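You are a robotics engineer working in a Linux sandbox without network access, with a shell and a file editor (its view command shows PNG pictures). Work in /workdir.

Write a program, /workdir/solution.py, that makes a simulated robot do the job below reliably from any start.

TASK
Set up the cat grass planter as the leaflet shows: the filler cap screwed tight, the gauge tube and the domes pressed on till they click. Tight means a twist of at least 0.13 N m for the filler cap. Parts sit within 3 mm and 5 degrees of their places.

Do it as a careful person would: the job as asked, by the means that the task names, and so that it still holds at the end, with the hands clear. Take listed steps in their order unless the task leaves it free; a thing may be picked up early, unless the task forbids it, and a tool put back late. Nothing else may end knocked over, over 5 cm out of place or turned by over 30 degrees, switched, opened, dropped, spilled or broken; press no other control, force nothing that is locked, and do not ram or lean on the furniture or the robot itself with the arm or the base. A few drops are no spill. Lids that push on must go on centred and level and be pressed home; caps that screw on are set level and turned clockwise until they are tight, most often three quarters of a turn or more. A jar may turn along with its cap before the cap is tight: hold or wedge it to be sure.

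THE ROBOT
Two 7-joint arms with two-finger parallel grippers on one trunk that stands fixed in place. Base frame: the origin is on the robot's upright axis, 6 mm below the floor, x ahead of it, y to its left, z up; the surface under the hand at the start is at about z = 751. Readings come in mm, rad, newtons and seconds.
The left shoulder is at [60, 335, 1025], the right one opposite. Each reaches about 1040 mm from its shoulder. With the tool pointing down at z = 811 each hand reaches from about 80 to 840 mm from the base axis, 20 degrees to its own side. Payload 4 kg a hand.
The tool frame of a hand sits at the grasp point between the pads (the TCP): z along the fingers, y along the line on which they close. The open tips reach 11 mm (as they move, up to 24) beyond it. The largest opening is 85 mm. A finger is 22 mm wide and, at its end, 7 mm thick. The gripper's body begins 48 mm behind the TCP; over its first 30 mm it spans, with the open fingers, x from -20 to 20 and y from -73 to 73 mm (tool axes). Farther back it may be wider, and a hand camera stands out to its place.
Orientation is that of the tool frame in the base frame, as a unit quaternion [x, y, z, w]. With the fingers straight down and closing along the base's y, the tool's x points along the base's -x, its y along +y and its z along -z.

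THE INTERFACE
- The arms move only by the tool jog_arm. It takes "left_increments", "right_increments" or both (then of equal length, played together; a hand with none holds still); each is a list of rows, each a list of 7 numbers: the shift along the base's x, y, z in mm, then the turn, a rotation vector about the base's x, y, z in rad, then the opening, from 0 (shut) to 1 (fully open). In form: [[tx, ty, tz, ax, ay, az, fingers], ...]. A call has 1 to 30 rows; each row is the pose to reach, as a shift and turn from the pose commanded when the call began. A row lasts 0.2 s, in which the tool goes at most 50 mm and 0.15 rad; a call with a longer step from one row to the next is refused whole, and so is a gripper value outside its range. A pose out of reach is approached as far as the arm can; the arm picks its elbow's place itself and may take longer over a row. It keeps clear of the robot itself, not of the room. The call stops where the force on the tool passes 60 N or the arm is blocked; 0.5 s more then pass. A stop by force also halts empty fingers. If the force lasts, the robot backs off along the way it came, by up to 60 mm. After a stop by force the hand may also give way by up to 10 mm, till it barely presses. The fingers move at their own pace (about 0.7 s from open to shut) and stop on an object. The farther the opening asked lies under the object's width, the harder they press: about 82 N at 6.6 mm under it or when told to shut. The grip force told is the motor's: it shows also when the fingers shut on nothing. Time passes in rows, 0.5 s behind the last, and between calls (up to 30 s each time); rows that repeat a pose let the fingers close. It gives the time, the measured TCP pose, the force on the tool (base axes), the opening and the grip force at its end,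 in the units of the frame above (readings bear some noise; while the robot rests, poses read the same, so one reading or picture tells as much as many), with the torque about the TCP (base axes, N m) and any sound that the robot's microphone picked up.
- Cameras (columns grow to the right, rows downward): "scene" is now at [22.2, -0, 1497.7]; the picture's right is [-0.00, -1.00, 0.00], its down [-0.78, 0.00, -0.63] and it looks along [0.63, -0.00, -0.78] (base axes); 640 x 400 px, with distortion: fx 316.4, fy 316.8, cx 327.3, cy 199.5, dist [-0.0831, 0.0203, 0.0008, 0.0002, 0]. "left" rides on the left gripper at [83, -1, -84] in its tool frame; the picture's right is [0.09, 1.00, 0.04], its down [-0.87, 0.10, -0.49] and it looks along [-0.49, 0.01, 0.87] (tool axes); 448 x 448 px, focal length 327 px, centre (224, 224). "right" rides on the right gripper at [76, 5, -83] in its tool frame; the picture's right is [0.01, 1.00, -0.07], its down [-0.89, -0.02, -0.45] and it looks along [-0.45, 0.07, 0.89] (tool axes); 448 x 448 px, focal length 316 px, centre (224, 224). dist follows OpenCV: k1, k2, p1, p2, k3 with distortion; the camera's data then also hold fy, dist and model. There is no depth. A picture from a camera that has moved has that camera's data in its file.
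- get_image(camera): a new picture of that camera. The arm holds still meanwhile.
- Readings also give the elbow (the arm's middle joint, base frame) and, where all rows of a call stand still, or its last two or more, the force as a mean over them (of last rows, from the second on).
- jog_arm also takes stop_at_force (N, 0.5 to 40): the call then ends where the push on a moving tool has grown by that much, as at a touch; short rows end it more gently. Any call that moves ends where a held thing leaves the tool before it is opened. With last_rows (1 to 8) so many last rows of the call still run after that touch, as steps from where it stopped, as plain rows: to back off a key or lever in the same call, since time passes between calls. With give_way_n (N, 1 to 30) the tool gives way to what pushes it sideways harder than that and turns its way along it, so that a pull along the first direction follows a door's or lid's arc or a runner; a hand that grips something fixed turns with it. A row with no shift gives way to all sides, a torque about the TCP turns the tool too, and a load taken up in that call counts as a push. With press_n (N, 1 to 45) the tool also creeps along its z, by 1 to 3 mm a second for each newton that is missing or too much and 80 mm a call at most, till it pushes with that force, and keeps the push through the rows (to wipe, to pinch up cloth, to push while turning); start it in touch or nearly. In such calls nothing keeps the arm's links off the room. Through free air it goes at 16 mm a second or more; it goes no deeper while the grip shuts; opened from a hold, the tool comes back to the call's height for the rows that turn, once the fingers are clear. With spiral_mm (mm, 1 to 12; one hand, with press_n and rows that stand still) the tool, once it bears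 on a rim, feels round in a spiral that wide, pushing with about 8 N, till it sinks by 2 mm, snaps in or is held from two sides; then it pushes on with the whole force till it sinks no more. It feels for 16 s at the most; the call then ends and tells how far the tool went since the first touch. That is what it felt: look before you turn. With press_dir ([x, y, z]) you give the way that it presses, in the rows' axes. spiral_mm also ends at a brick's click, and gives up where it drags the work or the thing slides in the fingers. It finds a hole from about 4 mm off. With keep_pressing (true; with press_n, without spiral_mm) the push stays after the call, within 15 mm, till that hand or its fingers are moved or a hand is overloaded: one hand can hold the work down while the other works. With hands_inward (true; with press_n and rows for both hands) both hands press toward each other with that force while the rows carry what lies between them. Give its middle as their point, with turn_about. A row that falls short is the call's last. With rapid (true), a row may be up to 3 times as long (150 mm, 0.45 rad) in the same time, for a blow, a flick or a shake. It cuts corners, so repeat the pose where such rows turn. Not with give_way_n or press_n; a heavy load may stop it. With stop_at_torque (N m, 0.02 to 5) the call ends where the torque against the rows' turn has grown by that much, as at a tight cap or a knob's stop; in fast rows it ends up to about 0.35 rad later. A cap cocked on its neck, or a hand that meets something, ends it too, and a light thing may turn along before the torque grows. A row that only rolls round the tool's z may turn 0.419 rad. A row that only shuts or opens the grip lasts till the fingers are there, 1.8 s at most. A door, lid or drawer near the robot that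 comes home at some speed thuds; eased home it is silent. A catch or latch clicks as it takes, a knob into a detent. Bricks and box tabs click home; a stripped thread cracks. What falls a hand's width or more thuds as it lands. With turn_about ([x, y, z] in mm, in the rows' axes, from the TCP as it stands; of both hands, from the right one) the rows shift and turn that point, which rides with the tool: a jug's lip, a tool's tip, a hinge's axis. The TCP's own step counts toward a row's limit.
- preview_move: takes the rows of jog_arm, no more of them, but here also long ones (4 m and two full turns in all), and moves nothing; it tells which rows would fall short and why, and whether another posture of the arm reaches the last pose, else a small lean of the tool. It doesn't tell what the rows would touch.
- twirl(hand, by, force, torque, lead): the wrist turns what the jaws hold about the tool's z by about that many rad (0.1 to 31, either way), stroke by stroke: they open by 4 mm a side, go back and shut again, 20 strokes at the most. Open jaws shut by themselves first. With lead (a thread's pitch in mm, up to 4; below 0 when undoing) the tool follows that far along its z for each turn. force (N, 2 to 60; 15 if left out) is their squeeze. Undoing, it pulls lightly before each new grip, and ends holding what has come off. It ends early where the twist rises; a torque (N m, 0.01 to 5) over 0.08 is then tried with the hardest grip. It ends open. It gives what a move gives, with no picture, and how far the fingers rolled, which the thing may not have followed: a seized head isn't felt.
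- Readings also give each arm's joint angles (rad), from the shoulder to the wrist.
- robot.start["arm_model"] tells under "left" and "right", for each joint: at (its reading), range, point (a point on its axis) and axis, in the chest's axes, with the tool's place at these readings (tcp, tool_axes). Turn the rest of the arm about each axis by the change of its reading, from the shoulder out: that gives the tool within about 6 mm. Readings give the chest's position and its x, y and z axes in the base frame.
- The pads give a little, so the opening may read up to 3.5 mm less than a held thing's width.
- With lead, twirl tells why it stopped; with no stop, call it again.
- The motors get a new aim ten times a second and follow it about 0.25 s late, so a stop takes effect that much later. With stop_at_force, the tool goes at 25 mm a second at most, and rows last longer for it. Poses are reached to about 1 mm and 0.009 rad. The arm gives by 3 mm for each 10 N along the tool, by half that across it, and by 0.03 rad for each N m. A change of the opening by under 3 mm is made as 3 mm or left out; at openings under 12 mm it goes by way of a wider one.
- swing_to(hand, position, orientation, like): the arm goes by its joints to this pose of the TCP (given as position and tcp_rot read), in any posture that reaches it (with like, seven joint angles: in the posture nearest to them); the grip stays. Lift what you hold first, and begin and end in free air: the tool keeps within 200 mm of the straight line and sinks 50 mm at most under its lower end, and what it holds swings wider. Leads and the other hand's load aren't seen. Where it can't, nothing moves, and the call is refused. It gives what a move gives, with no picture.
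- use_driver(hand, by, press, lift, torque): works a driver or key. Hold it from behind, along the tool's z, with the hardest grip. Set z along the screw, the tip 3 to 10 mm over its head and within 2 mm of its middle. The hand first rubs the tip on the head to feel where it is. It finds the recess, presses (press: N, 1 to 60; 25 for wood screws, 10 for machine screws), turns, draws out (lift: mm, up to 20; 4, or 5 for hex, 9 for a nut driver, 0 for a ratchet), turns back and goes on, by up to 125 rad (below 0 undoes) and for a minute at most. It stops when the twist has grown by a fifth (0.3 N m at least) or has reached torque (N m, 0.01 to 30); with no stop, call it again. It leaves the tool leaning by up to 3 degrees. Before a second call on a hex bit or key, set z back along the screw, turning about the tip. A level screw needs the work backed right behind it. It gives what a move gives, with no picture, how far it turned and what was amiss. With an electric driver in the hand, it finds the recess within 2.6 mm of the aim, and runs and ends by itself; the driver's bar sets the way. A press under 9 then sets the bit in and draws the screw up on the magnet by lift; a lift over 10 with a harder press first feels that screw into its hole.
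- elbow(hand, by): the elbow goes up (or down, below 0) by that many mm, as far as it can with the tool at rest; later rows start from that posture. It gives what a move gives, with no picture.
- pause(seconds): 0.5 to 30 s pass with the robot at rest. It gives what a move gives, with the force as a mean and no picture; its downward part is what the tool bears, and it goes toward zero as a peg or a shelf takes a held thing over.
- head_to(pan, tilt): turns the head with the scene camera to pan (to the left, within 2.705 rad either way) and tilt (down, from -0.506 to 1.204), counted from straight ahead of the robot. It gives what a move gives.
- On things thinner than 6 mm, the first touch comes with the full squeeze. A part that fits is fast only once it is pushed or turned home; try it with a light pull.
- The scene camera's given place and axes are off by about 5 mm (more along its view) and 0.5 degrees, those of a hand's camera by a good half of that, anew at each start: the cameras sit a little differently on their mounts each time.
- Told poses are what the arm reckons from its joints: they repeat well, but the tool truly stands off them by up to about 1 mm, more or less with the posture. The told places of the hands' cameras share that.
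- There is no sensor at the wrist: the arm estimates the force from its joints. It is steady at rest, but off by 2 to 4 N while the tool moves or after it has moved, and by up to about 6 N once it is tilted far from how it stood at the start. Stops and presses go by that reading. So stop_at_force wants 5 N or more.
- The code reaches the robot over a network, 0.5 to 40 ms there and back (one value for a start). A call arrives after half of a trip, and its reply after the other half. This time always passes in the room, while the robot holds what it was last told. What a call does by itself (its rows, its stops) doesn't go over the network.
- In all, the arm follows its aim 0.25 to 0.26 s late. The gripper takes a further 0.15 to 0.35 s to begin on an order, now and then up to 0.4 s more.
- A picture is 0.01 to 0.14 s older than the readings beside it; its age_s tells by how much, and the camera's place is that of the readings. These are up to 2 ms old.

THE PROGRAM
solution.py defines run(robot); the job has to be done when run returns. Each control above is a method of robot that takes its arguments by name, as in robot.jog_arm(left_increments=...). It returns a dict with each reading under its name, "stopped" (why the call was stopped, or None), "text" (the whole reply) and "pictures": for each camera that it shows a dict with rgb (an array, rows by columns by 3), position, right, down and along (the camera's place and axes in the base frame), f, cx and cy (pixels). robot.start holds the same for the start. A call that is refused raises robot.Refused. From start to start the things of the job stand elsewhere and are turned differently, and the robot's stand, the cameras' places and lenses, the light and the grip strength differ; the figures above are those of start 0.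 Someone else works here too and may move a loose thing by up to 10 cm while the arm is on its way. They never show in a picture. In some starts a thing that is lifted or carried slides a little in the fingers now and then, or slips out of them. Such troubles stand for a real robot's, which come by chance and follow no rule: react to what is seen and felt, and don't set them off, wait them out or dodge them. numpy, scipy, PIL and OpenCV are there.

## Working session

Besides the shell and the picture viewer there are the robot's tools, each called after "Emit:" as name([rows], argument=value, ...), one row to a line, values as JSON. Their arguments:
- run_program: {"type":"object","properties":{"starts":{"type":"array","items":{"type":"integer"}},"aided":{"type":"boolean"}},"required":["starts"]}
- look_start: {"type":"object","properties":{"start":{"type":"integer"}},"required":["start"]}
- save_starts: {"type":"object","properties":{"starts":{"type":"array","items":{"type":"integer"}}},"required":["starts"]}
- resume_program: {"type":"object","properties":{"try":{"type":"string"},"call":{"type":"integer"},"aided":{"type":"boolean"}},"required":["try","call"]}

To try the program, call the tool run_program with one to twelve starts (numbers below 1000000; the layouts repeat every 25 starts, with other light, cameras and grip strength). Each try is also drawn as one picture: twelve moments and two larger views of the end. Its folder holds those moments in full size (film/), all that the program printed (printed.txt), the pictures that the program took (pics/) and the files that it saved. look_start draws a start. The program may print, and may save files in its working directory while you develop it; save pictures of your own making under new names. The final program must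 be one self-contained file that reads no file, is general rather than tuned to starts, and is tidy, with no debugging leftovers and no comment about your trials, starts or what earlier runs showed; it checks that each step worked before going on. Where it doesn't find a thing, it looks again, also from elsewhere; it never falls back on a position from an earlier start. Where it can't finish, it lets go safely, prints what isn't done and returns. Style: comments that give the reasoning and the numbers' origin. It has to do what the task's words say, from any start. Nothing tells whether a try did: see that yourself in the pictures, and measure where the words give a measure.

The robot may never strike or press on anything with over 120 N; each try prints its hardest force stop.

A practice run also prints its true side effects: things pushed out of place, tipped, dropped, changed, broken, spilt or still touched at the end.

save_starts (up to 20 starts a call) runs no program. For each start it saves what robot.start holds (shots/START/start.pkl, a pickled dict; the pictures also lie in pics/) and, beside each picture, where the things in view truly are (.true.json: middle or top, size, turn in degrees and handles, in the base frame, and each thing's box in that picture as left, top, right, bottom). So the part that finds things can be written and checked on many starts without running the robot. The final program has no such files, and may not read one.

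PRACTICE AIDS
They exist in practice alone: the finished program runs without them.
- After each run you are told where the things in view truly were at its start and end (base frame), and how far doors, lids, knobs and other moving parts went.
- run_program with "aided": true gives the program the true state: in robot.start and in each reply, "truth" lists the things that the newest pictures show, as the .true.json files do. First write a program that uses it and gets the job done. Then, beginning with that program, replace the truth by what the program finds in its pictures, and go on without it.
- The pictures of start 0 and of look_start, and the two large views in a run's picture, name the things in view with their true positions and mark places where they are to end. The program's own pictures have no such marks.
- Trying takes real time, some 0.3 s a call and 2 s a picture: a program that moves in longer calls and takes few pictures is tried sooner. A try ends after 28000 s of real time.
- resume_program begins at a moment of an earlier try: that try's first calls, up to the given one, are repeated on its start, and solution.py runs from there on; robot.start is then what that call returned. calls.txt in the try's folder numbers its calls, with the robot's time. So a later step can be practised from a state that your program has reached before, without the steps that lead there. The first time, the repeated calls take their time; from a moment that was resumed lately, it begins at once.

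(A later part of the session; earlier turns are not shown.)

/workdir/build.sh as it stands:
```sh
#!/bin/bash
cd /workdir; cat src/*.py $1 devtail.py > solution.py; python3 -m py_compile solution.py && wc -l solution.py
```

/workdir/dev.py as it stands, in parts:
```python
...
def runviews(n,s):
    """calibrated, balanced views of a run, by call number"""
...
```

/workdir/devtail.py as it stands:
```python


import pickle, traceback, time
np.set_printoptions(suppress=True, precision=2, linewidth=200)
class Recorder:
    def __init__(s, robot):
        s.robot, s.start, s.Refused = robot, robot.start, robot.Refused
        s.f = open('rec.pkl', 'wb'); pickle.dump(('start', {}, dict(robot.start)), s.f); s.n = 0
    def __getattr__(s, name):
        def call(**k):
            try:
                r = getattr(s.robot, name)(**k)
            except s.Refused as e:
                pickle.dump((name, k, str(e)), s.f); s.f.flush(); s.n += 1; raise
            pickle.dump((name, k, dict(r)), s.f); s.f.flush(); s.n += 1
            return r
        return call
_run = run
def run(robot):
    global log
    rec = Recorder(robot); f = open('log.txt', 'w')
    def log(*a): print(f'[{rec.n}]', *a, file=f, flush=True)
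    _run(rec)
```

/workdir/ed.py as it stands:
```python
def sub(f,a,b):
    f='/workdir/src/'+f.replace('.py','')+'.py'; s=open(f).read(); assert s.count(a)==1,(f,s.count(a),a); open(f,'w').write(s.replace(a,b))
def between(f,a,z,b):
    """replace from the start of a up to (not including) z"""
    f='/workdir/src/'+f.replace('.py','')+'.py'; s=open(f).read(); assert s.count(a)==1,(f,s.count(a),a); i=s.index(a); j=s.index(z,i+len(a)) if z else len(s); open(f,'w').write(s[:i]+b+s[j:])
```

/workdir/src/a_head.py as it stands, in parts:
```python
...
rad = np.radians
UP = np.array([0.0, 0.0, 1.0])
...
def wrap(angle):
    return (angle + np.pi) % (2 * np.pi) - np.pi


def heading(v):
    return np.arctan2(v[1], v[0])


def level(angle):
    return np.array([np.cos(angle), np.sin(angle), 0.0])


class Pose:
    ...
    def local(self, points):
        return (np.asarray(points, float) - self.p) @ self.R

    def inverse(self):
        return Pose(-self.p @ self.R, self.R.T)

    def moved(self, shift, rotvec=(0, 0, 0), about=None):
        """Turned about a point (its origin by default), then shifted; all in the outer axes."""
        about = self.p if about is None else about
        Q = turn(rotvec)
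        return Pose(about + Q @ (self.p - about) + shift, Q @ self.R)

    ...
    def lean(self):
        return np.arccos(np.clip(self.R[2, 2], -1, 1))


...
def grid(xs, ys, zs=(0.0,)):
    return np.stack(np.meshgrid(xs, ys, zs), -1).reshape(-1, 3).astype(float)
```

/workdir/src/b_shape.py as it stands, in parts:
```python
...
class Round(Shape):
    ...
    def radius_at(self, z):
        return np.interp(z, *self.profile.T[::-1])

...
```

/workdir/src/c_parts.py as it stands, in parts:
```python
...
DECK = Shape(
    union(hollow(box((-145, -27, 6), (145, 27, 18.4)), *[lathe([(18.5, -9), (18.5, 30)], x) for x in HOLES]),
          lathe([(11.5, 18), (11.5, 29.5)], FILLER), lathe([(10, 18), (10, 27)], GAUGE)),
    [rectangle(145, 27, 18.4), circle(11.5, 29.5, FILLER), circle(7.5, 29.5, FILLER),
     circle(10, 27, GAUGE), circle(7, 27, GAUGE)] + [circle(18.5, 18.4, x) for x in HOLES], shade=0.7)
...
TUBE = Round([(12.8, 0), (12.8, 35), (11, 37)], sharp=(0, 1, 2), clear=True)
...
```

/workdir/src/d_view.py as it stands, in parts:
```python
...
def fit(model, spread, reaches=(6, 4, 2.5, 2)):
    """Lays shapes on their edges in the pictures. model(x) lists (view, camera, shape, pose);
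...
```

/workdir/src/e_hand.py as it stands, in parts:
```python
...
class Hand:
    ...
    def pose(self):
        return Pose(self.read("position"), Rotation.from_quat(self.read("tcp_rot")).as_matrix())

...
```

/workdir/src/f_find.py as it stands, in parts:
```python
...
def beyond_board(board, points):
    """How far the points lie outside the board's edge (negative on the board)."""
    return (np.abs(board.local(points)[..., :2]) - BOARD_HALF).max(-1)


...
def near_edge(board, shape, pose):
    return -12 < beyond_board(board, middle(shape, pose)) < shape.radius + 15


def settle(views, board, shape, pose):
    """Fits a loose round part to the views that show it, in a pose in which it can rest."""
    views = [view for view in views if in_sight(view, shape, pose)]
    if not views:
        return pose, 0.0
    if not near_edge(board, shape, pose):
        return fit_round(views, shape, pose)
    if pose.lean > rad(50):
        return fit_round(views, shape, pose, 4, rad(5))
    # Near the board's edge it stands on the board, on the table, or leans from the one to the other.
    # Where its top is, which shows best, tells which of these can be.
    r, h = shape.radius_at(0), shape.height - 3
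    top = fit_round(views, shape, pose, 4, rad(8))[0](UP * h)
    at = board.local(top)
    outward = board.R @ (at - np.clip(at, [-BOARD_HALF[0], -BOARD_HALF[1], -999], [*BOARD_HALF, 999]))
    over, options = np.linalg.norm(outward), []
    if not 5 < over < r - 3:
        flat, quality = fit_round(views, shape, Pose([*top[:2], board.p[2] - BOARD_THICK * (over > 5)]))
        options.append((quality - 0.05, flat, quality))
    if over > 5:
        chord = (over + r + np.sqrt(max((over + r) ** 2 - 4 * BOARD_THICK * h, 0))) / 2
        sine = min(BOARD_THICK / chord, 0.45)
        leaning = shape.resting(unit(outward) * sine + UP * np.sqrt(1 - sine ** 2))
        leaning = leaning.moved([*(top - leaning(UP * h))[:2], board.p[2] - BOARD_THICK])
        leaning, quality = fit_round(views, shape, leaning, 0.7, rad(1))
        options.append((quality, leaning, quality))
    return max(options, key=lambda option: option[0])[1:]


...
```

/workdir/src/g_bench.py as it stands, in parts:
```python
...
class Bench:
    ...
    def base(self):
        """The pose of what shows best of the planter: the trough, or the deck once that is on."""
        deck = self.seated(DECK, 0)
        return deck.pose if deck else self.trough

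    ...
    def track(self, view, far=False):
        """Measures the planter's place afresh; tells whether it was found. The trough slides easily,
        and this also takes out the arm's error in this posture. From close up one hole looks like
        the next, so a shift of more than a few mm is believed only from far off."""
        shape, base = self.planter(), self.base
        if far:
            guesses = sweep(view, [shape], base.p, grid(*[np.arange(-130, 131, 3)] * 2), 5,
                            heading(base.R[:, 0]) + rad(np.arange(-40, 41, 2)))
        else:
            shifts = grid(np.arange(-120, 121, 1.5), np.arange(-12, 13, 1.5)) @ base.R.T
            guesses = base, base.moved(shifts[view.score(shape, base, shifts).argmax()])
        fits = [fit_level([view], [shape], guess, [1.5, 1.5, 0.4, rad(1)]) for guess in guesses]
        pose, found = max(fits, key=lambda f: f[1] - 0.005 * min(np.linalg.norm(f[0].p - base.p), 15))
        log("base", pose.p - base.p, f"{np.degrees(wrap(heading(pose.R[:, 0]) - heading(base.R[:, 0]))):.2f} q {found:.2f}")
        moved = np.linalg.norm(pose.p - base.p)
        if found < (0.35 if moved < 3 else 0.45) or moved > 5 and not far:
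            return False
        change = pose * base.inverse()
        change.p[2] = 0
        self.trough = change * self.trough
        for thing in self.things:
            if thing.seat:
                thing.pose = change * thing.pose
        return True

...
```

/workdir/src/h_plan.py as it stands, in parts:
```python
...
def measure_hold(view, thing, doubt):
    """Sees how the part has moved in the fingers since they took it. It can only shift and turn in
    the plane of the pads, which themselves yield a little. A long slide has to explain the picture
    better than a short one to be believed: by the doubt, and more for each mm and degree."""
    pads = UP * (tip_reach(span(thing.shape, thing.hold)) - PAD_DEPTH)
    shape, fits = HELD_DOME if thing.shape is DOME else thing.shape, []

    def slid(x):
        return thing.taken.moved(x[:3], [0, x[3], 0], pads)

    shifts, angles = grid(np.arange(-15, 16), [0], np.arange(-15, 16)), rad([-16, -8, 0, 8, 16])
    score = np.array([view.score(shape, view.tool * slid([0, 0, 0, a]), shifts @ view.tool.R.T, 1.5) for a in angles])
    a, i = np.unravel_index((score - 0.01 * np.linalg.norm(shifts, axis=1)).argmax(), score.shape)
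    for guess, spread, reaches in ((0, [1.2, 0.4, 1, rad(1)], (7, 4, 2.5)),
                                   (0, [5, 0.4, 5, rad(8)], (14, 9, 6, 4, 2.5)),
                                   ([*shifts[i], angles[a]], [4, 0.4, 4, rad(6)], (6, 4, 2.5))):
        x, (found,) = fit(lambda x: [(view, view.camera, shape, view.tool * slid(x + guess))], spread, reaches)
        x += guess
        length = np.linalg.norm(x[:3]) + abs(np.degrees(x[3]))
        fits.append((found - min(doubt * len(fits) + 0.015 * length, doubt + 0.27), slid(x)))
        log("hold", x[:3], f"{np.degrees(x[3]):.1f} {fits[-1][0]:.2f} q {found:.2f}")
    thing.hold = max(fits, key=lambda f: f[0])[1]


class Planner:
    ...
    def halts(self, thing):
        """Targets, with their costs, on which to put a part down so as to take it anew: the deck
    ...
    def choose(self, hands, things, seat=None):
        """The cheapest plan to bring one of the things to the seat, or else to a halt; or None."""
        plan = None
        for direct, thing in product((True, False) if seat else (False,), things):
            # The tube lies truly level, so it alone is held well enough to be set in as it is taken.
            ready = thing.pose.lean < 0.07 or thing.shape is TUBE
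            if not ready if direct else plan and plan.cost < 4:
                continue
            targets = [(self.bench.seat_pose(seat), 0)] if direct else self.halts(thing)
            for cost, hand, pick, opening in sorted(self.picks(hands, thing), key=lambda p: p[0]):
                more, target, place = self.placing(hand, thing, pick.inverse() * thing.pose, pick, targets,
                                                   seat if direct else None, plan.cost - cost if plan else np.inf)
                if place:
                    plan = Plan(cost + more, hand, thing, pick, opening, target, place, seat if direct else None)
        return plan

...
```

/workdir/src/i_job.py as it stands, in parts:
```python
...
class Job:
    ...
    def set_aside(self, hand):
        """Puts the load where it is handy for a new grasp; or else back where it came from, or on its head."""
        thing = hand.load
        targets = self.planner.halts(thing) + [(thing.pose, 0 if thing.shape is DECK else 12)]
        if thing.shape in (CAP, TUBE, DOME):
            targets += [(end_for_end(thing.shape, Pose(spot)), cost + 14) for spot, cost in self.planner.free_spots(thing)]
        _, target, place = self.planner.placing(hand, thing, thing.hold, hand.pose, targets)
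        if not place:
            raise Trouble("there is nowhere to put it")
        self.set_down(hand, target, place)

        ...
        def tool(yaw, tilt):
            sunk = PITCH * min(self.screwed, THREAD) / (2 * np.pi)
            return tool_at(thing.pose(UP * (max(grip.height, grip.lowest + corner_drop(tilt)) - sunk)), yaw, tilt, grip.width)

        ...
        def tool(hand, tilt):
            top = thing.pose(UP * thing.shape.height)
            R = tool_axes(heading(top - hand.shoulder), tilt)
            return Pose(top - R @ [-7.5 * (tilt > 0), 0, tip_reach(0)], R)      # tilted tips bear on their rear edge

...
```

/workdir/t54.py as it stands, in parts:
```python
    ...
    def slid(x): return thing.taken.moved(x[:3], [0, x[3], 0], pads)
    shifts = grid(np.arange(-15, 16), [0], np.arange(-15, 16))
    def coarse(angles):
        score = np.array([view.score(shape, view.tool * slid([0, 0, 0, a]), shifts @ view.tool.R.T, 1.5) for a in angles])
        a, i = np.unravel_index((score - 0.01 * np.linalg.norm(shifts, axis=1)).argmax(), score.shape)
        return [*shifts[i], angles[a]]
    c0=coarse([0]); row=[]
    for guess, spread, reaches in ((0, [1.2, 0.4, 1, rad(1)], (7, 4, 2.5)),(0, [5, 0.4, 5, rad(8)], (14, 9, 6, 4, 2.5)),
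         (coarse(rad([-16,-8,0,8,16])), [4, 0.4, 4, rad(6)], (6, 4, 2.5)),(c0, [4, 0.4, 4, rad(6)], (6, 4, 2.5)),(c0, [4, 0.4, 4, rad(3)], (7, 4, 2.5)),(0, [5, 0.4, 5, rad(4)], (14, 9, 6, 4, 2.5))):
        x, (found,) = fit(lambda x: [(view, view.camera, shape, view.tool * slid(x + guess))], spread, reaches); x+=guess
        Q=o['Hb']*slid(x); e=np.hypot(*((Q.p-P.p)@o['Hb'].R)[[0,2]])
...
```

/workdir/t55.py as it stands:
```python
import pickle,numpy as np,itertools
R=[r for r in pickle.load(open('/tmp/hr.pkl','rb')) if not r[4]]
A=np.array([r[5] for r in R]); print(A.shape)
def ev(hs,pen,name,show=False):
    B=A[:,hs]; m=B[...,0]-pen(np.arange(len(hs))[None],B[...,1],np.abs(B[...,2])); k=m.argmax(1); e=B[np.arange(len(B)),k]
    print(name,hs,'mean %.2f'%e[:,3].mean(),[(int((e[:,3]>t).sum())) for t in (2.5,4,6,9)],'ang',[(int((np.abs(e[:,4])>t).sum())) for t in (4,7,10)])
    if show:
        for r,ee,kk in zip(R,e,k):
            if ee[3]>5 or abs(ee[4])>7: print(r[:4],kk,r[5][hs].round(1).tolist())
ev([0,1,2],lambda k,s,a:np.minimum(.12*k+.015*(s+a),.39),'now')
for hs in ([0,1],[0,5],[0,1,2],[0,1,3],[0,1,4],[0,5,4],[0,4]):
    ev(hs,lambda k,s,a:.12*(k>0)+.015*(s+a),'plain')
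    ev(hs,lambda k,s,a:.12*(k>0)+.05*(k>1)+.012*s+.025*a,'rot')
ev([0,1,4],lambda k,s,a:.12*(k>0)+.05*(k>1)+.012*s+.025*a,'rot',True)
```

```bash
cd /workdir && cat >> t55.py <<'E'
print()
ev([0,1,3],lambda k,s,a:np.minimum(.12*k+.015*(s+a),.39),'now')
ev([0,1,3],lambda k,s,a:.12*(k>0)+np.minimum(.015*(s+a),.27),'same')
ev([0,1,3],lambda k,s,a:-.2*(k>0)+np.minimum(.015*(s+a),.27),'second aim')
ev([0,1,2],lambda k,s,a:np.minimum(-.2*k+.015*(s+a),.07),'second aim now')
E
python3 t55.py | tail -4
cat > e61.py <<'E'
from ed import *
between('h_plan','''    shifts, angles = grid(''','''        x, (found,) = fit(''','''    shifts = grid(np.arange(-15, 16), [0], np.arange(-15, 16))
    score = view.score(shape, view.tool * thing.taken, shifts @ view.tool.R.T, 1.5)
    far = [*shifts[(score - 0.01 * np.linalg.norm(shifts, axis=1)).argmax()], 0]
    for guess, spread, reaches in ((0, [1.2, 0.4, 1, rad(1)], (7, 4, 2.5)),
                                   (0, [5, 0.4, 5, rad(8)], (14, 9, 6, 4, 2.5)),
                                   (far, [4, 0.4, 4, rad(6)], (6, 4, 2.5))):
''')
sub('h_plan','found - min(doubt * len(fits) + 0.015 * length, doubt + 0.27)','found - doubt * bool(fits) - min(0.015 * length, 0.27)')
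sub('g_bench','''        change = pose * base.inverse()
        change.p[2] = 0
        self.trough = change * self.trough
        for thing in self.things:
            if thing.seat:
                thing.pose = change * thing.pose
''','''        change = (pose.p - base.p) * (1, 1, 0), UP * wrap(heading(pose.R[:, 0]) - heading(base.R[:, 0])), base.p
        self.trough = self.trough.moved(*change)
        for thing in self.things:
            if thing.seat:
                thing.pose = thing.pose.moved(*change)
''')
sub('f_find','''def settle(views''','''def overhangs(board, shape, pose):
    """Whether a standing round part is so far over the board's edge that it may lean."""
    return shape is not DECK and -6 < beyond_board(board, pose.p) < shape.radius_at(0)


def settle(views''')
sub('h_plan','''            # The tube lies truly level, so it alone is held well enough to be set in as it is taken.
            ready = thing.pose.lean < 0.07 or thing.shape is TUBE
''','''            # Only what stands squarely is held well enough to be set in as it is taken,
            # and the tube, which lies truly level.
            ready = thing.shape is TUBE or thing.pose.lean < 0.07 and not overhangs(self.bench.board, thing.shape, thing.pose)
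''')
sub('i_job','''        """Puts the load where it is handy for a new grasp; or else back where it came from, or on its head."""
        thing = hand.load
        targets = self.planner.halts(thing) + [(thing.pose, 0 if thing.shape is DECK else 12)]
''','''        """Puts the load where it is handy for a new grasp; or else back where it came from, or on its head."""
        thing = hand.load
        back = 0 if thing.shape is DECK else 25 if near_edge(self.bench.board, thing.shape, thing.pose) else 12
        targets = self.planner.halts(thing) + [(thing.pose, back)]
''')
E
PYTHONPATH=/workdir python3 e61.py && ./build.sh && python3 - <<'E'
from dev2 import *
V,T,C=runviews(35,345)
print(T.local([592.86,317.76,748]), T.local([594,316,763]))
E
```

```text
now [0, 1, 3] mean 0.98 [48, 11, 3, 1] ang [11, 4, 2]
same [0, 1, 3] mean 0.99 [50, 14, 3, 1] ang [10, 4, 2]
second aim [0, 1, 3] mean 1.33 [167, 48, 8, 0] ang [17, 4, 3]
second aim now [0, 1, 2] mean 2.05 [333, 174, 86, 53] ang [283, 193, 70]
1928 solution.py
[-414.67 -164.73   -0.66] [-413.07 -163.39   14.34]
```

Emit:
run_program(starts=[345,346,347,348,349,350,351,352,353,354,355,356], aided=true)

```text
start 345: the program ran to its end; ended at 875 s after 411 calls; force stops 0; side effects: none; picture: runs/036_start345/film.png
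truly, at the start (base frame, mm): level float middle [719.0, -304.0, 788.0], turned -69.0 degrees; bamboo deck middle [576.0, -124.0, 763.0], turned 90.0 degrees; seed pot middle [722.0, 112.0, 778.0], turned -128.0 degrees; seeded peat pellet middle [717.0, -381.0, 782.0], turned -162.0 degrees; seed pot middle [701.0, 269.0, 778.0], turned 25.0 degrees; seeded peat pellet middle [606.0, -488.0, 782.0], turned 25.0 degrees; seed pot middle [791.0, 211.0, 778.0], turned 149.0 degrees; seeded peat pellet middle [533.0, -518.0, 774.0], turned 60.0 degrees; filler cap middle [553.0, 101.0, 755.0], turned -78.0 degrees; gauge tube middle [680.0, -509.0, 761.0], turned 76.0 degrees; sprouting dome middle [573.0, 165.0, 766.0], turned -84.0 degrees; sprouting dome middle [594.0, 316.0, 763.0], turned -62.0 degrees; sprouting dome middle [526.0, -434.0, 766.0], turned -78.0 degrees; grass trough middle [706.0, -114.0, 779.0], turned -97.0 degrees; planter work board middle [706.0, -114.0, 750.0], turned -97.0 degrees
truly, at the end (base frame, mm): bamboo deck middle [707.0, -113.0, 818.0], turned -97.0 degrees; seed pot middle [716.0, -51.0, 812.0], turned -127.0 degrees; seeded peat pellet middle [715.0, -51.0, 820.0], turned -161.0 degrees; seed pot middle [708.0, -112.0, 812.0], turned -80.0 degrees; seeded peat pellet middle [708.0, -112.0, 820.0], turned 85.0 degrees; seed pot middle [700.0, -174.0, 812.0], turned 134.0 degrees; seeded peat pellet middle [700.0, -173.0, 820.0], turned 179.0 degrees; filler cap middle [722.0, 3.0, 831.0], turned -145.0 degrees; gauge tube middle [693.0, -226.0, 841.0], turned -131.0 degrees; sprouting dome middle [708.0, -112.0, 853.0], turned 155.0 degrees; sprouting dome middle [700.0, -174.0, 853.0], turned 53.0 degrees; sprouting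 dome middle [716.0, -51.0, 853.0], turned 42.0 degrees; tea towel middle [549.0, 689.0, 878.0], its own corners [[398.0, 823.0, 876.0], [400.0, 818.0, 877.0], [406.0, 819.0, 879.0], [411.0, 818.0, 881.0]], 27% lying open; ironing board middle [450.0, 700.0, 434.0], turned -7.0 degrees
The planter is set up.

start 346: the program ran to its end; ended at 683 s after 330 calls; force stops 0; side effects: none; picture: runs/036_start346/film.png
truly, at the start (base frame, mm): level float middle [514.0, 27.0, 802.0], turned -70.0 degrees; bamboo deck middle [505.0, 245.0, 777.0], turned 103.0 degrees; seed pot middle [605.0, 521.0, 791.0], turned 167.0 degrees; seeded peat pellet middle [660.0, 31.0, 795.0], turned 140.0 degrees; seed pot middle [501.0, 639.0, 791.0], turned 97.0 degrees; seeded peat pellet middle [691.0, -3.0, 795.0], turned -147.0 degrees; seed pot middle [456.0, 430.0, 791.0], turned -107.0 degrees; seeded peat pellet middle [630.0, -74.0, 795.0], turned 112.0 degrees; filler cap middle [612.0, 602.0, 771.0], turned -106.0 degrees; gauge tube middle [710.0, -111.0, 775.0], turned 164.0 degrees; sprouting dome middle [553.0, 468.0, 779.0], turned 75.0 degrees; sprouting dome middle [459.0, 583.0, 779.0], turned -52.0 degrees; sprouting dome middle [566.0, -24.0, 779.0], turned 57.0 degrees; grass trough middle [645.0, 256.0, 793.0], turned -80.0 degrees; planter work board middle [645.0, 256.0, 764.0], turned -80.0 degrees
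truly, at the end (base frame, mm): level float middle [664.0, 144.0, 810.0], turned -70.0 degrees; bamboo deck middle [646.0, 257.0, 832.0], turned -80.0 degrees; seed pot middle [637.0, 318.0, 825.0], turned 122.0 degrees; seeded peat pellet middle [637.0, 318.0, 833.0], turned 169.0 degrees; seed pot middle [646.0, 257.0, 825.0], turned 66.0 degrees; seeded peat pellet middle [645.0, 257.0, 833.0], turned -161.0 degrees; seed pot middle [657.0, 196.0, 825.0], turned 103.0 degrees; seeded peat pellet middle [657.0, 196.0, 833.0], turned 82.0 degrees; filler cap middle [627.0, 373.0, 845.0], turned -151.0 degrees; gauge tube middle [665.0, 145.0, 855.0], turned 93.0 degrees; sprouting dome middle [646.0, 257.0, 867.0], turned 14.0 degrees; sprouting dome middle [657.0, 196.0, 867.0], turned -126.0 degrees; sprouting dome middle [637.0, 318.0, 867.0], turned 101.0 degrees; grass trough middle [646.0, 257.0, 793.0], turned -80.0 degrees; planter work board middle [645.0, 256.0, 764.0], turned -80.0 degrees
The planter is set up.

start 347: the program ran to its end; ended at 677 s after 329 calls; force stops 0; side effects: none; picture: runs/036_start347/film.png
truly, at the start (base frame, mm): level float middle [552.0, -28.0, 786.0], turned 9.0 degrees; bamboo deck middle [525.0, 184.0, 761.0], turned -86.0 degrees; seed pot middle [520.0, 456.0, 775.0], turned 55.0 degrees; seeded peat pellet middle [611.0, -62.0, 779.0], turned -105.0 degrees; seed pot middle [465.0, 439.0, 775.0], turned -150.0 degrees; seeded peat pellet middle [613.0, -109.0, 779.0], turned -99.0 degrees; seed pot middle [632.0, 445.0, 775.0], turned 35.0 degrees; seeded peat pellet middle [570.0, -145.0, 779.0], turned -44.0 degrees; filler cap middle [512.0, 371.0, 755.0], turned -9.0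 degrees; gauge tube middle [646.0, -230.0, 759.0], turned 47.0 degrees; sprouting dome middle [625.0, 511.0, 763.0], turned 173.0 degrees; sprouting dome middle [473.0, 510.0, 763.0], turned -116.0 degrees; sprouting dome middle [764.0, -183.0, 763.0], turned 28.0 degrees; grass trough middle [661.0, 164.0, 777.0], turned -82.0 degrees; planter work board middle [661.0, 164.0, 748.0], turned -82.0 degrees
truly, at the end (base frame, mm): level float middle [678.0, 51.0, 794.0], turned 8.0 degrees; bamboo deck middle [663.0, 164.0, 816.0], turned -82.0 degrees; seed pot middle [654.0, 225.0, 809.0], turned -6.0 degrees; seeded peat pellet middle [654.0, 226.0, 817.0], turned -75.0 degrees; seed pot middle [662.0, 165.0, 809.0], turned -136.0 degrees; seeded peat pellet middle [673.0, 102.0, 817.0], turned -84.0 degrees; seed pot middle [673.0, 103.0, 809.0], turned 6.0 degrees; seeded peat pellet middle [662.0, 165.0, 817.0], turned -14.0 degrees; filler cap middle [647.0, 280.0, 829.0], turned 96.0 degrees; gauge tube middle [679.0, 51.0, 838.0], turned 92.0 degrees; sprouting dome middle [654.0, 225.0, 850.0], turned 98.0 degrees; sprouting dome middle [673.0, 103.0, 850.0], turned 80.0 degrees; sprouting dome middle [662.0, 165.0, 850.0], turned 28.0 degrees
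The planter is set up.

start 348: the program ran to its end; ended at 710 s after 330 calls; force stops 0; side effects: none; picture: runs/036_start348/film.png
truly, at the start (base frame, mm): level float middle [506.0, -102.0, 790.0], turned -38.0 degrees; bamboo deck middle [540.0, 66.0, 765.0], turned 93.0 degrees; seed pot middle [597.0, 315.0, 779.0], turned -123.0 degrees; seeded peat pellet middle [664.0, -182.0, 783.0], turned -98.0 degrees; seed pot middle [694.0, 425.0, 779.0], turned 68.0 degrees; seeded peat pellet middle [660.0, -255.0, 783.0], turned 170.0 degrees; seed pot middle [704.0, 329.0, 779.0], turned -87.0 degrees; seeded peat pellet middle [549.0, -208.0, 783.0], turned -115.0 degrees; filler cap middle [530.0, 431.0, 759.0], turned 98.0 degrees; gauge tube middle [660.0, -304.0, 763.0], turned -49.0 degrees; sprouting dome middle [521.0, 323.0, 767.0], turned -90.0 degrees; sprouting dome middle [657.0, 498.0, 765.0], turned 3.0 degrees; sprouting dome middle [584.0, -310.0, 767.0], turned -58.0 degrees; grass trough middle [661.0, 75.0, 781.0], turned -92.0 degrees; planter work board middle [661.0, 75.0, 752.0], turned -92.0 degrees
truly, at the end (base frame, mm): bamboo deck middle [662.0, 76.0, 820.0], turned -92.0 degrees; seed pot middle [664.0, 138.0, 813.0], turned -169.0 degrees; seeded peat pellet middle [662.0, 76.0, 821.0], turned -38.0 degrees; seed pot middle [662.0, 77.0, 813.0], turned -7.0 degrees; seeded peat pellet middle [661.0, 15.0, 821.0], turned -160.0 degrees; seed pot middle [661.0, 15.0, 813.0], turned -131.0 degrees; seeded peat pellet middle [664.0, 138.0, 821.0], turned -55.0 degrees; filler cap middle [666.0, 193.0, 833.0], turned -22.0 degrees; gauge tube middle [659.0, -38.0, 843.0], turned -117.0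 degrees; sprouting dome middle [662.0, 77.0, 855.0], turned -61.0 degrees; sprouting dome middle [661.0, 15.0, 855.0], turned -56.0 degrees; sprouting dome middle [664.0, 138.0, 855.0], turned 78.0 degrees
The planter is set up.

start 349: the program ran to its end; ended at 892 s after 417 calls; force stops 0; side effects: none; picture: runs/036_start349/film.png
truly, at the start (base frame, mm): level float middle [517.0, -3.0, 790.0], turned 65.0 degrees; bamboo deck middle [501.0, 262.0, 765.0], turned -64.0 degrees; seed pot middle [524.0, 639.0, 780.0], turned -143.0 degrees; seeded peat pellet middle [590.0, 41.0, 784.0], turned 60.0 degrees; seed pot middle [602.0, 490.0, 780.0], turned 12.0 degrees; seeded peat pellet middle [553.0, -37.0, 784.0], turned -172.0 degrees; seed pot middle [585.0, 677.0, 780.0], turned 46.0 degrees; seeded peat pellet middle [559.0, -99.0, 784.0], turned 87.0 degrees; filler cap middle [462.0, 602.0, 759.0], turned -106.0 degrees; gauge tube middle [669.0, -3.0, 763.0], turned -92.0 degrees; sprouting dome middle [604.0, 618.0, 768.0], turned 123.0 degrees; sprouting dome middle [465.0, 534.0, 768.0], turned 52.0 degrees; sprouting dome middle [751.0, -100.0, 768.0], turned 11.0 degrees; grass trough middle [637.0, 279.0, 781.0], turned -81.0 degrees; planter work board middle [637.0, 279.0, 752.0], turned -81.0 degrees
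truly, at the end (base frame, mm): level float middle [657.0, 167.0, 798.0], turned 94.0 degrees; bamboo deck middle [638.0, 280.0, 820.0], turned -81.0 degrees; seed pot middle [629.0, 341.0, 814.0], turned 97.0 degrees; seeded peat pellet middle [629.0, 340.0, 822.0], turned 91.0 degrees; seed pot middle [639.0, 280.0, 814.0], turned -93.0 degrees; seeded peat pellet middle [648.0, 218.0, 822.0], turned -173.0 degrees; seed pot middle [647.0, 218.0, 814.0], turned -35.0 degrees; seeded peat pellet middle [640.0, 280.0, 822.0], turned 133.0 degrees; filler cap middle [621.0, 395.0, 833.0], turned -152.0 degrees; gauge tube middle [656.0, 167.0, 843.0], turned -31.0 degrees; sprouting dome middle [629.0, 341.0, 855.0], turned 78.0 degrees; sprouting dome middle [639.0, 280.0, 855.0], turned 59.0 degrees; sprouting dome middle [647.0, 218.0, 855.0], turned 101.0 degrees; grass trough middle [639.0, 279.0, 781.0], turned -81.0 degrees; planter work board middle [638.0, 279.0, 752.0], turned -81.0 degrees
orange pot: it slipped out of the fingers
The planter is set up.

start 350: the program ran to its end; ended at 875 s after 419 calls; force stops 0; side effects: none; picture: runs/036_start350/film.png
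truly, at the start (base frame, mm): level float middle [497.0, 163.0, 799.0], turned 62.0 degrees; bamboo deck middle [534.0, 10.0, 774.0], turned -88.0 degrees; seed pot middle [521.0, 217.0, 789.0], turned 97.0 degrees; seeded peat pellet middle [677.0, -172.0, 793.0], turned -107.0 degrees; seed pot middle [678.0, 333.0, 789.0], turned -117.0 degrees; seeded peat pellet middle [658.0, -295.0, 793.0], turned -20.0 degrees; seed pot middle [533.0, 302.0, 789.0], turned -82.0 degrees; seeded peat pellet middle [539.0, -324.0, 793.0], turned -22.0 degrees; filler cap middle [575.0, 328.0, 768.0], turned -110.0 degrees; gauge tube middle [672.0, -228.0, 772.0], turned 173.0 degrees; sprouting dome middle [711.0, 409.0, 777.0], turned 106.0 degrees; sprouting dome middle [529.0, 426.0, 777.0], turned -38.0 degrees; sprouting dome middle [646.0, -362.0, 777.0], turned 150.0 degrees; grass trough middle [660.0, 32.0, 790.0], turned -92.0 degrees; planter work board middle [660.0, 32.0, 761.0], turned -92.0 degrees
truly, at the end (base frame, mm): level float middle [655.0, -82.0, 807.0], turned 105.0 degrees; bamboo deck middle [661.0, 33.0, 829.0], turned -93.0 degrees; seed pot middle [664.0, 95.0, 823.0], turned 81.0 degrees; seeded peat pellet middle [664.0, 94.0, 831.0], turned -46.0 degrees; seed pot middle [662.0, 33.0, 823.0], turned -146.0 degrees; seeded peat pellet middle [662.0, 33.0, 831.0], turned 55.0 degrees; seed pot middle [659.0, -29.0, 823.0], turned -67.0 degrees; seeded peat pellet middle [658.0, -29.0, 831.0], turned 84.0 degrees; filler cap middle [667.0, 150.0, 842.0], turned -155.0 degrees; gauge tube middle [655.0, -81.0, 852.0], turned 102.0 degrees; sprouting dome middle [664.0, 95.0, 864.0], turned 91.0 degrees; sprouting dome middle [659.0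, -29.0, 864.0], turned 173.0 degrees; sprouting dome middle [662.0, 33.0, 864.0], turned 165.0 degrees; tea towel middle [431.0, 818.0, 889.0], its own corners [[269.0, 937.0, 887.0], [270.0, 933.0, 888.0], [277.0, 934.0, 890.0], [282.0, 934.0, 892.0]], 27% lying open
The planter is set up.

start 351: the program ran to its end; ended at 714 s after 344 calls; force stops 0; side effects: none; picture: runs/036_start351/film.png
truly, at the start (base frame, mm): level float middle [508.0, -164.0, 800.0], turned -125.0 degrees; bamboo deck middle [586.0, 47.0, 775.0], turned -112.0 degrees; seed pot middle [678.0, 216.0, 789.0], turned 85.0 degrees; seeded peat pellet middle [693.0, -251.0, 793.0], turned -14.0 degrees; seed pot middle [754.0, 367.0, 789.0], turned -92.0 degrees; seeded peat pellet middle [679.0, -366.0, 793.0], turned -6.0 degrees; seed pot middle [683.0, 297.0, 789.0], turned 108.0 degrees; seeded peat pellet middle [557.0, -267.0, 793.0], turned 39.0 degrees; filler cap middle [592.0, 300.0, 769.0], turned -118.0 degrees; gauge tube middle [554.0, -366.0, 773.0], turned 72.0 degrees; sprouting dome middle [777.0, 278.0, 777.0], turned -4.0 degrees; sprouting dome middle [626.0, 412.0, 777.0], turned 51.0 degrees; sprouting dome middle [480.0, -361.0, 777.0], turned 165.0 degrees; grass trough middle [701.0, 3.0, 791.0], turned -101.0 degrees; planter work board middle [701.0, 3.0, 762.0], turned -101.0 degrees
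truly, at the end (base frame, mm): level float middle [680.0, -109.0, 808.0], turned -81.0 degrees; bamboo deck middle [703.0, 3.0, 830.0], turned -101.0 degrees; seed pot middle [716.0, 64.0, 823.0], turned -5.0 degrees; seeded peat pellet middle [703.0, 3.0, 831.0], turned -23.0 degrees; seed pot middle [703.0, 2.0, 823.0], turned 178.0 degrees; seeded peat pellet middle [691.0, -58.0, 831.0], turned 25.0 degrees; seed pot middle [691.0, -58.0, 823.0], turned 3.0 degrees; seeded peat pellet middle [716.0, 65.0, 831.0], turned 54.0 degrees; filler cap middle [726.0, 118.0, 843.0], turned -103.0 degrees; gauge tube middle [681.0, -109.0, 852.0], turned -118.0 degrees; sprouting dome middle [716.0, 64.0, 864.0], turned -4.0 degrees; sprouting dome middle [691.0, -58.0, 864.0], turned -84.0 degrees; sprouting dome middle [703.0, 2.0, 864.0], turned -72.0 degrees
The planter is set up.

start 352: the program ran to its end; ended at 720 s after 341 calls; force stops 0; side effects: none; picture: runs/036_start352/film.png
truly, at the start (base frame, mm): level float middle [718.0, -228.0, 789.0], turned -103.0 degrees; bamboo deck middle [567.0, 15.0, 764.0], turned 95.0 degrees; seed pot middle [614.0, 228.0, 778.0], turned -112.0 degrees; seeded peat pellet middle [584.0, -175.0, 782.0], turned -72.0 degrees; seed pot middle [707.0, 209.0, 778.0], turned 64.0 degrees; seeded peat pellet middle [603.0, -428.0, 774.0], turned -42.0 degrees; seed pot middle [648.0, 395.0, 778.0], turned -93.0 degrees; seeded peat pellet middle [748.0, -379.0, 782.0], turned -43.0 degrees; filler cap middle [557.0, 211.0, 758.0], turned -163.0 degrees; gauge tube middle [608.0, -364.0, 762.0], turned -171.0 degrees; sprouting dome middle [559.0, 312.0, 766.0], turned 143.0 degrees;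 sprouting dome middle [540.0, 404.0, 766.0], turned 39.0 degrees; sprouting dome middle [550.0, -339.0, 766.0], turned -180.0 degrees; grass trough middle [697.0, 2.0, 780.0], turned -89.0 degrees; planter work board middle [697.0, 2.0, 751.0], turned -89.0 degrees
truly, at the end (base frame, mm): bamboo deck middle [699.0, 2.0, 819.0], turned -89.0 degrees; seed pot middle [698.0, 64.0, 812.0], turned 172.0 degrees; seeded peat pellet middle [697.0, 64.0, 820.0], turned -50.0 degrees; seed pot middle [699.0, 1.0, 812.0], turned 79.0 degrees; seeded peat pellet middle [699.0, -60.0, 820.0], turned 63.0 degrees; seed pot middle [700.0, -60.0, 812.0], turned 161.0 degrees; seeded peat pellet middle [698.0, 2.0, 820.0], turned 17.0 degrees; filler cap middle [696.0, 119.0, 832.0], turned -163.0 degrees; gauge tube middle [701.0, -112.0, 841.0], turned 119.0 degrees; sprouting dome middle [699.0, 1.0, 853.0], turned 9.0 degrees; sprouting dome middle [700.0, -60.0, 853.0], turned 38.0 degrees; sprouting dome middle [698.0, 64.0, 853.0], turned 135.0 degrees; tea towel middle [421.0, 772.0, 878.0], its own corners [[251.0, 882.0, 876.0], [253.0, 878.0, 878.0], [260.0, 879.0, 879.0], [265.0, 879.0, 881.0]], 27% lying open; ironing board middle [321.0, 768.0, 434.0], turned 1.0 degrees
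The planter is set up.

start 353: the program ran to its end; ended at 842 s after 396 calls; force stops 0; side effects: none; picture: runs/036_start353/film.png
truly, at the start (base frame, mm): level float middle [596.0, -46.0, 800.0], turned -9.0 degrees; bamboo deck middle [611.0, 158.0, 775.0], turned 93.0 degrees; seed pot middle [772.0, 391.0, 789.0], turned 13.0 degrees; seeded peat pellet middle [563.0, 502.0, 793.0], turned 145.0 degrees; seed pot middle [609.0, -285.0, 789.0], turned -91.0 degrees; seeded peat pellet middle [730.0, -258.0, 793.0], turned -68.0 degrees; seed pot middle [635.0, 406.0, 789.0], turned -107.0 degrees; seeded peat pellet middle [659.0, -269.0, 793.0], turned -17.0 degrees; filler cap middle [678.0, 470.0, 769.0], turned -178.0 degrees; gauge tube middle [654.0, -204.0, 773.0], turned 22.0 degrees; sprouting dome middle [685.0, 520.0, 777.0], turned -111.0 degrees; sprouting dome middle [745.0, 470.0, 777.0], turned 153.0 degrees; sprouting dome middle [819.0, -152.0, 777.0], turned 51.0 degrees; grass trough middle [753.0, 131.0, 791.0], turned -87.0 degrees; planter work board middle [753.0, 131.0, 762.0], turned -87.0 degrees
truly, at the end (base frame, mm): level float middle [760.0, 17.0, 808.0], turned -58.0 degrees; bamboo deck middle [755.0, 131.0, 830.0], turned -87.0 degrees; seed pot middle [752.0, 192.0, 823.0], turned -47.0 degrees; seeded peat pellet middle [757.0, 69.0, 831.0], turned 10.0 degrees; seed pot middle [755.0, 130.0, 823.0], turned -90.0 degrees; seeded peat pellet middle [755.0, 130.0, 831.0], turned 38.0 degrees; seed pot middle [758.0, 69.0, 823.0], turned -103.0 degrees; seeded peat pellet middle [752.0, 192.0, 831.0], turned 88.0 degrees; filler cap middle [749.0, 248.0, 843.0], turned 121.0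 degrees; gauge tube middle [761.0, 17.0, 852.0], turned 136.0 degrees; sprouting dome middle [752.0, 192.0, 864.0], turned -141.0 degrees; sprouting dome middle [755.0, 130.0, 864.0], turned 62.0 degrees; sprouting dome middle [758.0, 69.0, 864.0], turned 132.0 degrees
The planter is set up.

start 354: the program ran to its end; ended at 685 s after 331 calls; force stops 0; side effects: none; picture: runs/036_start354/film.png
truly, at the start (base frame, mm): level float middle [610.0, 7.0, 803.0], turned -35.0 degrees; bamboo deck middle [545.0, 130.0, 778.0], turned 90.0 degrees; seed pot middle [661.0, 469.0, 792.0], turned -140.0 degrees; seeded peat pellet middle [734.0, -108.0, 796.0], turned 39.0 degrees; seed pot middle [754.0, 472.0, 792.0], turned -70.0 degrees; seeded peat pellet middle [723.0, -173.0, 796.0], turned 88.0 degrees; seed pot middle [710.0, 539.0, 792.0], turned 161.0 degrees; seeded peat pellet middle [625.0, -256.0, 796.0], turned 119.0 degrees; filler cap middle [584.0, 373.0, 772.0], turned -139.0 degrees; gauge tube middle [627.0, -171.0, 776.0], turned -159.0 degrees; sprouting dome middle [582.0, 425.0, 780.0], turned 110.0 degrees; sprouting dome middle [577.0, 531.0, 780.0], turned -68.0 degrees; sprouting dome middle [559.0, -226.0, 780.0], turned -59.0 degrees
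truly, at the end (base frame, mm): level float middle [697.0, 30.0, 811.0], turned -31.0 degrees; bamboo deck middle [702.0, 145.0, 833.0], turned -93.0 degrees; seed pot middle [705.0, 206.0, 826.0], turned 168.0 degrees; seeded peat pellet middle [706.0, 206.0, 834.0], turned 74.0 degrees; seed pot middle [702.0, 144.0, 826.0], turned -157.0 degrees; seeded peat pellet middle [701.0, 144.0, 834.0], turned 135.0 degrees; seed pot middle [701.0, 83.0, 826.0], turned 87.0 degrees; seeded peat pellet middle [701.0, 83.0, 834.0], turned 144.0 degrees; filler cap middle [707.0, 261.0, 846.0], turned -76.0 degrees; gauge tube middle [697.0, 31.0, 855.0], turned -71.0 degrees; sprouting dome middle [701.0, 83.0, 867.0], turned -25.0 degrees; sprouting dome middle [702.0, 144.0, 867.0], turned -98.0 degrees; sprouting dome middle [705.0, 206.0, 867.0], turned -43.0 degrees
pellet in the orange pot: it slipped out of the fingers
The planter is set up.

start 355: the program ran to its end; ended at 737 s after 358 calls; force stops 0; side effects: none; picture: runs/036_start355/film.png
truly, at the start (base frame, mm): level float middle [573.0, -47.0, 796.0], turned -79.0 degrees; bamboo deck middle [607.0, 168.0, 771.0], turned 94.0 degrees; seed pot middle [702.0, 499.0, 785.0], turned -136.0 degrees; seeded peat pellet middle [722.0, -41.0, 789.0], turned 165.0 degrees; seed pot middle [744.0, 444.0, 785.0], turned -63.0 degrees; seeded peat pellet middle [732.0, -180.0, 789.0], turned -50.0 degrees; seed pot middle [585.0, 376.0, 785.0], turned -135.0 degrees; seeded peat pellet middle [710.0, -129.0, 789.0], turned -128.0 degrees; filler cap middle [564.0, 428.0, 765.0], turned 43.0 degrees; gauge tube middle [572.0, -228.0, 769.0], turned 102.0 degrees; sprouting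 dome middle [618.0, 537.0, 773.0], turned -43.0 degrees; sprouting dome middle [534.0, 515.0, 773.0], turned -108.0 degrees; sprouting dome middle [619.0, -162.0, 773.0], turned 82.0 degrees; grass trough middle [716.0, 166.0, 787.0], turned -87.0 degrees; planter work board middle [716.0, 166.0, 758.0], turned -87.0 degrees
truly, at the end (base frame, mm): level float middle [723.0, 52.0, 804.0], turned -108.0 degrees; bamboo deck middle [717.0, 165.0, 826.0], turned -87.0 degrees; seed pot middle [714.0, 227.0, 819.0], turned 180.0 degrees; seeded peat pellet middle [714.0, 227.0, 827.0], turned 165.0 degrees; seed pot middle [717.0, 164.0, 819.0], turned -123.0 degrees; seeded peat pellet middle [720.0, 104.0, 827.0], turned 41.0 degrees; seed pot middle [720.0, 104.0, 819.0], turned -121.0 degrees; seeded peat pellet middle [717.0, 163.0, 827.0], turned -38.0 degrees; filler cap middle [710.0, 282.0, 839.0], turned 118.0 degrees; gauge tube middle [723.0, 51.0, 849.0], turned 177.0 degrees; sprouting dome middle [717.0, 164.0, 861.0], turned -72.0 degrees; sprouting dome middle [720.0, 104.0, 861.0], turned -94.0 degrees; sprouting dome middle [714.0, 227.0, 861.0], turned 97.0 degrees
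The planter is set up.

start 356: the program ran to its end; ended at 887 s after 422 calls; force stops 0; side effects: none; picture: runs/036_start356/film.png
truly, at the start (base frame, mm): level float middle [670.0, -379.0, 801.0], turned 36.0 degrees; bamboo deck middle [586.0, -132.0, 776.0], turned 92.0 degrees; seed pot middle [593.0, 132.0, 790.0], turned -25.0 degrees; seeded peat pellet middle [519.0, -330.0, 794.0], turned 67.0 degrees; seed pot middle [740.0, 170.0, 790.0], turned -169.0 degrees; seeded peat pellet middle [510.0, -497.0, 794.0], turned -93.0 degrees; seed pot middle [795.0, 236.0, 790.0], turned -138.0 degrees; seeded peat pellet middle [560.0, -397.0, 794.0], turned 122.0 degrees; filler cap middle [623.0, 261.0, 770.0], turned -52.0 degrees; gauge tube middle [508.0, -552.0, 766.0], turned -129.0 degrees; sprouting dome middle [613.0, 187.0, 778.0], turned -92.0 degrees; sprouting dome middle [757.0, 59.0, 778.0], turned 125.0 degrees; sprouting dome middle [689.0, -454.0, 778.0], turned 160.0 degrees; grass trough middle [710.0, -135.0, 792.0], turned -99.0 degrees; planter work board middle [710.0, -135.0, 763.0], turned -99.0 degrees
truly, at the end (base frame, mm): level float middle [694.0, -247.0, 809.0], turned 50.0 degrees; bamboo deck middle [713.0, -134.0, 831.0], turned -99.0 degrees; seed pot middle [723.0, -73.0, 824.0], turned -55.0 degrees; seeded peat pellet middle [703.0, -196.0, 832.0], turned 22.0 degrees; seed pot middle [713.0, -134.0, 824.0], turned 11.0 degrees; seeded peat pellet middle [722.0, -73.0, 832.0], turned -123.0 degrees; seed pot middle [702.0, -195.0, 824.0], turned 102.0 degrees; seeded peat pellet middle [714.0, -134.0, 832.0], turned 91.0 degrees; filler cap middle [731.0, -19.0, 844.0],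 turned -142.0 degrees; gauge tube middle [695.0, -247.0, 853.0], turned -148.0 degrees; sprouting dome middle [723.0, -73.0, 865.0], turned -107.0 degrees; sprouting dome middle [702.0, -195.0, 865.0], turned 125.0 degrees; sprouting dome middle [713.0, -134.0, 865.0], turned -140.0 degrees; tea towel middle [576.0, 672.0, 890.0], its own corners [[429.0, 810.0, 888.0], [430.0, 806.0, 890.0], [437.0, 806.0, 891.0], [441.0, 805.0, 893.0]], 27% lying open; ironing board middle [477.0, 686.0, 446.0], turned -9.0 degrees
gauge tube: row 1 steps farther than a row can; nothing moved
The planter is set up.
```

```bash
cd /workdir && python3 an.py 36 | cut -c1-150 | head -70; grep -n -B6 -A3 "TROUBLE" runs/036_start356/log.txt | cut -c1-150
```

```text
runs/036_start345 {'filler cap': 2, 'gauge tube': 2, 'dome on the green pot': 2, 'dome on the orange pot': 2}

runs/036_start346 {'float': 2, 'gauge tube': 2}
  gauge tube: [147] inserted [ 0.69 -0.28 13.31] [0.2 1.5 0.2]
  dome on the yellow pot: [298] felt left 0 [ 0.83 -0.37 -2.44]
runs/036_start347 {'gauge tube': 2}
  gauge tube: [138] inserted [ 0.85 0.08 13.64] [-1.2 -2.3 2.6]
runs/036_start348 {'gauge tube': 2, 'dome on the orange pot': 2}

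runs/036_start349 {'gauge tube': 7, 'orange pot': 2}
  gauge tube: [152] hold [-7.22 -0.04 8.24] 7.7 0.31 q 0.70
  gauge tube: [167] inserted [ 1.12 0.89 13.11] [ 3. -0.2 1.8]
  gauge tube: [188] hold [-2.99 0.23 1.53] -4.7 0.42 q 0.66
  orange pot: [290] reply: stopped in row 6 (left hand): the held thing left the tool; the commanded pose is now the measured one None
  orange pot: [290] TROUBLE orange pot it slipped out of the fingers
runs/036_start350 {'float': 2, 'gauge tube': 4, 'green pot': 4}
  gauge tube: [145] hold [ 0.51 -0.13 -2.19] 1.9 0.42 q 0.60
  gauge tube: [154] examined tube [539.84 36.16 771.68] lean 90 to -179 q 0.48
  gauge tube: [168] inserted [ 0.96 0.16 14.91] [-1.8 -1.3 1.9]
  green pot: [238] glance pot [ 0.56 -0.28 -0. ] q 0.00
runs/036_start351 {'filler cap': 2}
  pellet in the yellow pot: [241] inserted [ 0.12 -0.52 -2.74] [-0.1 0.1 -0.3]
runs/036_start352 {'gauge tube': 2, 'dome on the orange pot': 2}
  gauge tube: [138] examined tube [578.35 -60.05 761.67] lean 90 to -179 q 0.47
  dome on the green pot: [310] reply: stopped in row 15 (left hand): the arm was blocked; the commanded pose is now the measured one None
runs/036_start353 {'float': 2, 'gauge tube': 3, 'green pot': 2, 'pellet in the orange pot': 2, 'dome on the orange pot': 2}
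  filler cap: [82] hold [-3.03 0. 4.23] -8.6 0.52 q 0.84
  gauge tube: [178] inserted [ 0.65 0.03 12.67] [-1. -1.3 3.5]
  gauge tube: [206] reply: stopped in row 15 (left hand): the arm was blocked; the commanded pose is now the measured one None
  pellet in the yellow pot: [288] inserted [ 0.5 -0.25 -4.64] [-0.3 -0.8 2.6]
  dome on the orange pot: [373] glance dome [-0.16 0.31 -0. ] q 0.00
runs/036_start354 {'gauge tube': 2, 'pellet in the orange pot': 2}
  pellet in the orange pot: [254] reply: stopped in row 21 (right hand): the held thing left the tool; the commanded pose is now the measured one None
  pellet in the orange pot: [254] TROUBLE pellet in the orange pot it slipped out of the fingers
  pellet in the orange pot: [279] centre pellet [0.4 0.05 0. ] q 0.32
  dome on the green pot: [302] centre pot [-1.1 -1.64 0. ] q 0.66
runs/036_start355 {'survey': 1, 'gauge tube': 3}
  gauge tube: [152] examined tube [595.83 159.89 768.44] lean 90 to -180 q 0.46
  gauge tube: [164] inserted [ 1.58 -0.05 15.39] [-1.2 1.8 0.6]
  gauge tube: [167] hold [ 1.97 0.07 -2.77] 1.8 0.43 q 0.63
runs/036_start356 {'gauge tube': 3, 'green pot': 4}
  gauge tube: [172] inserted [ 0.37 0.4 13.18] [-2.3 -4.2 2.2]
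  gauge tube: [174] TROUBLE gauge tube row 1 steps farther than a row can; nothing moved
  green pot: [227] glance pot [ 0.22 0.03 -0. ] q 0.00
75-[166] grip [ 0.24 -0.09  0.24] 25.7 16.8
76-[169] hold [ 0.6   0.04 -0.28] 0.1 0.79 q 0.80
77-[169] hold [ 1.48  0.01 -0.97] 1.9 0.76 q 0.93
78-[169] hold [ 1.57  0.03 -1.28] 1.5 0.70 q 0.87
79-[169] base [ 0.13  0.33 -0.29] -0.40 q 0.92
80-[172] inserted [ 0.37  0.4  13.18] [-2.3 -4.2  2.2]
81:[174] TROUBLE gauge tube row 1 steps farther than a row can; nothing moved
82-[176] hold [-0.01  0.04 -0.38] -0.3 0.59 q 0.60
83-[176] hold [ 0.58  0.12 -1.21] -0.4 0.52 q 0.67
84-[176] hold [ 1.17  0.12 -2.12] 0.4 0.65 q 0.81
```

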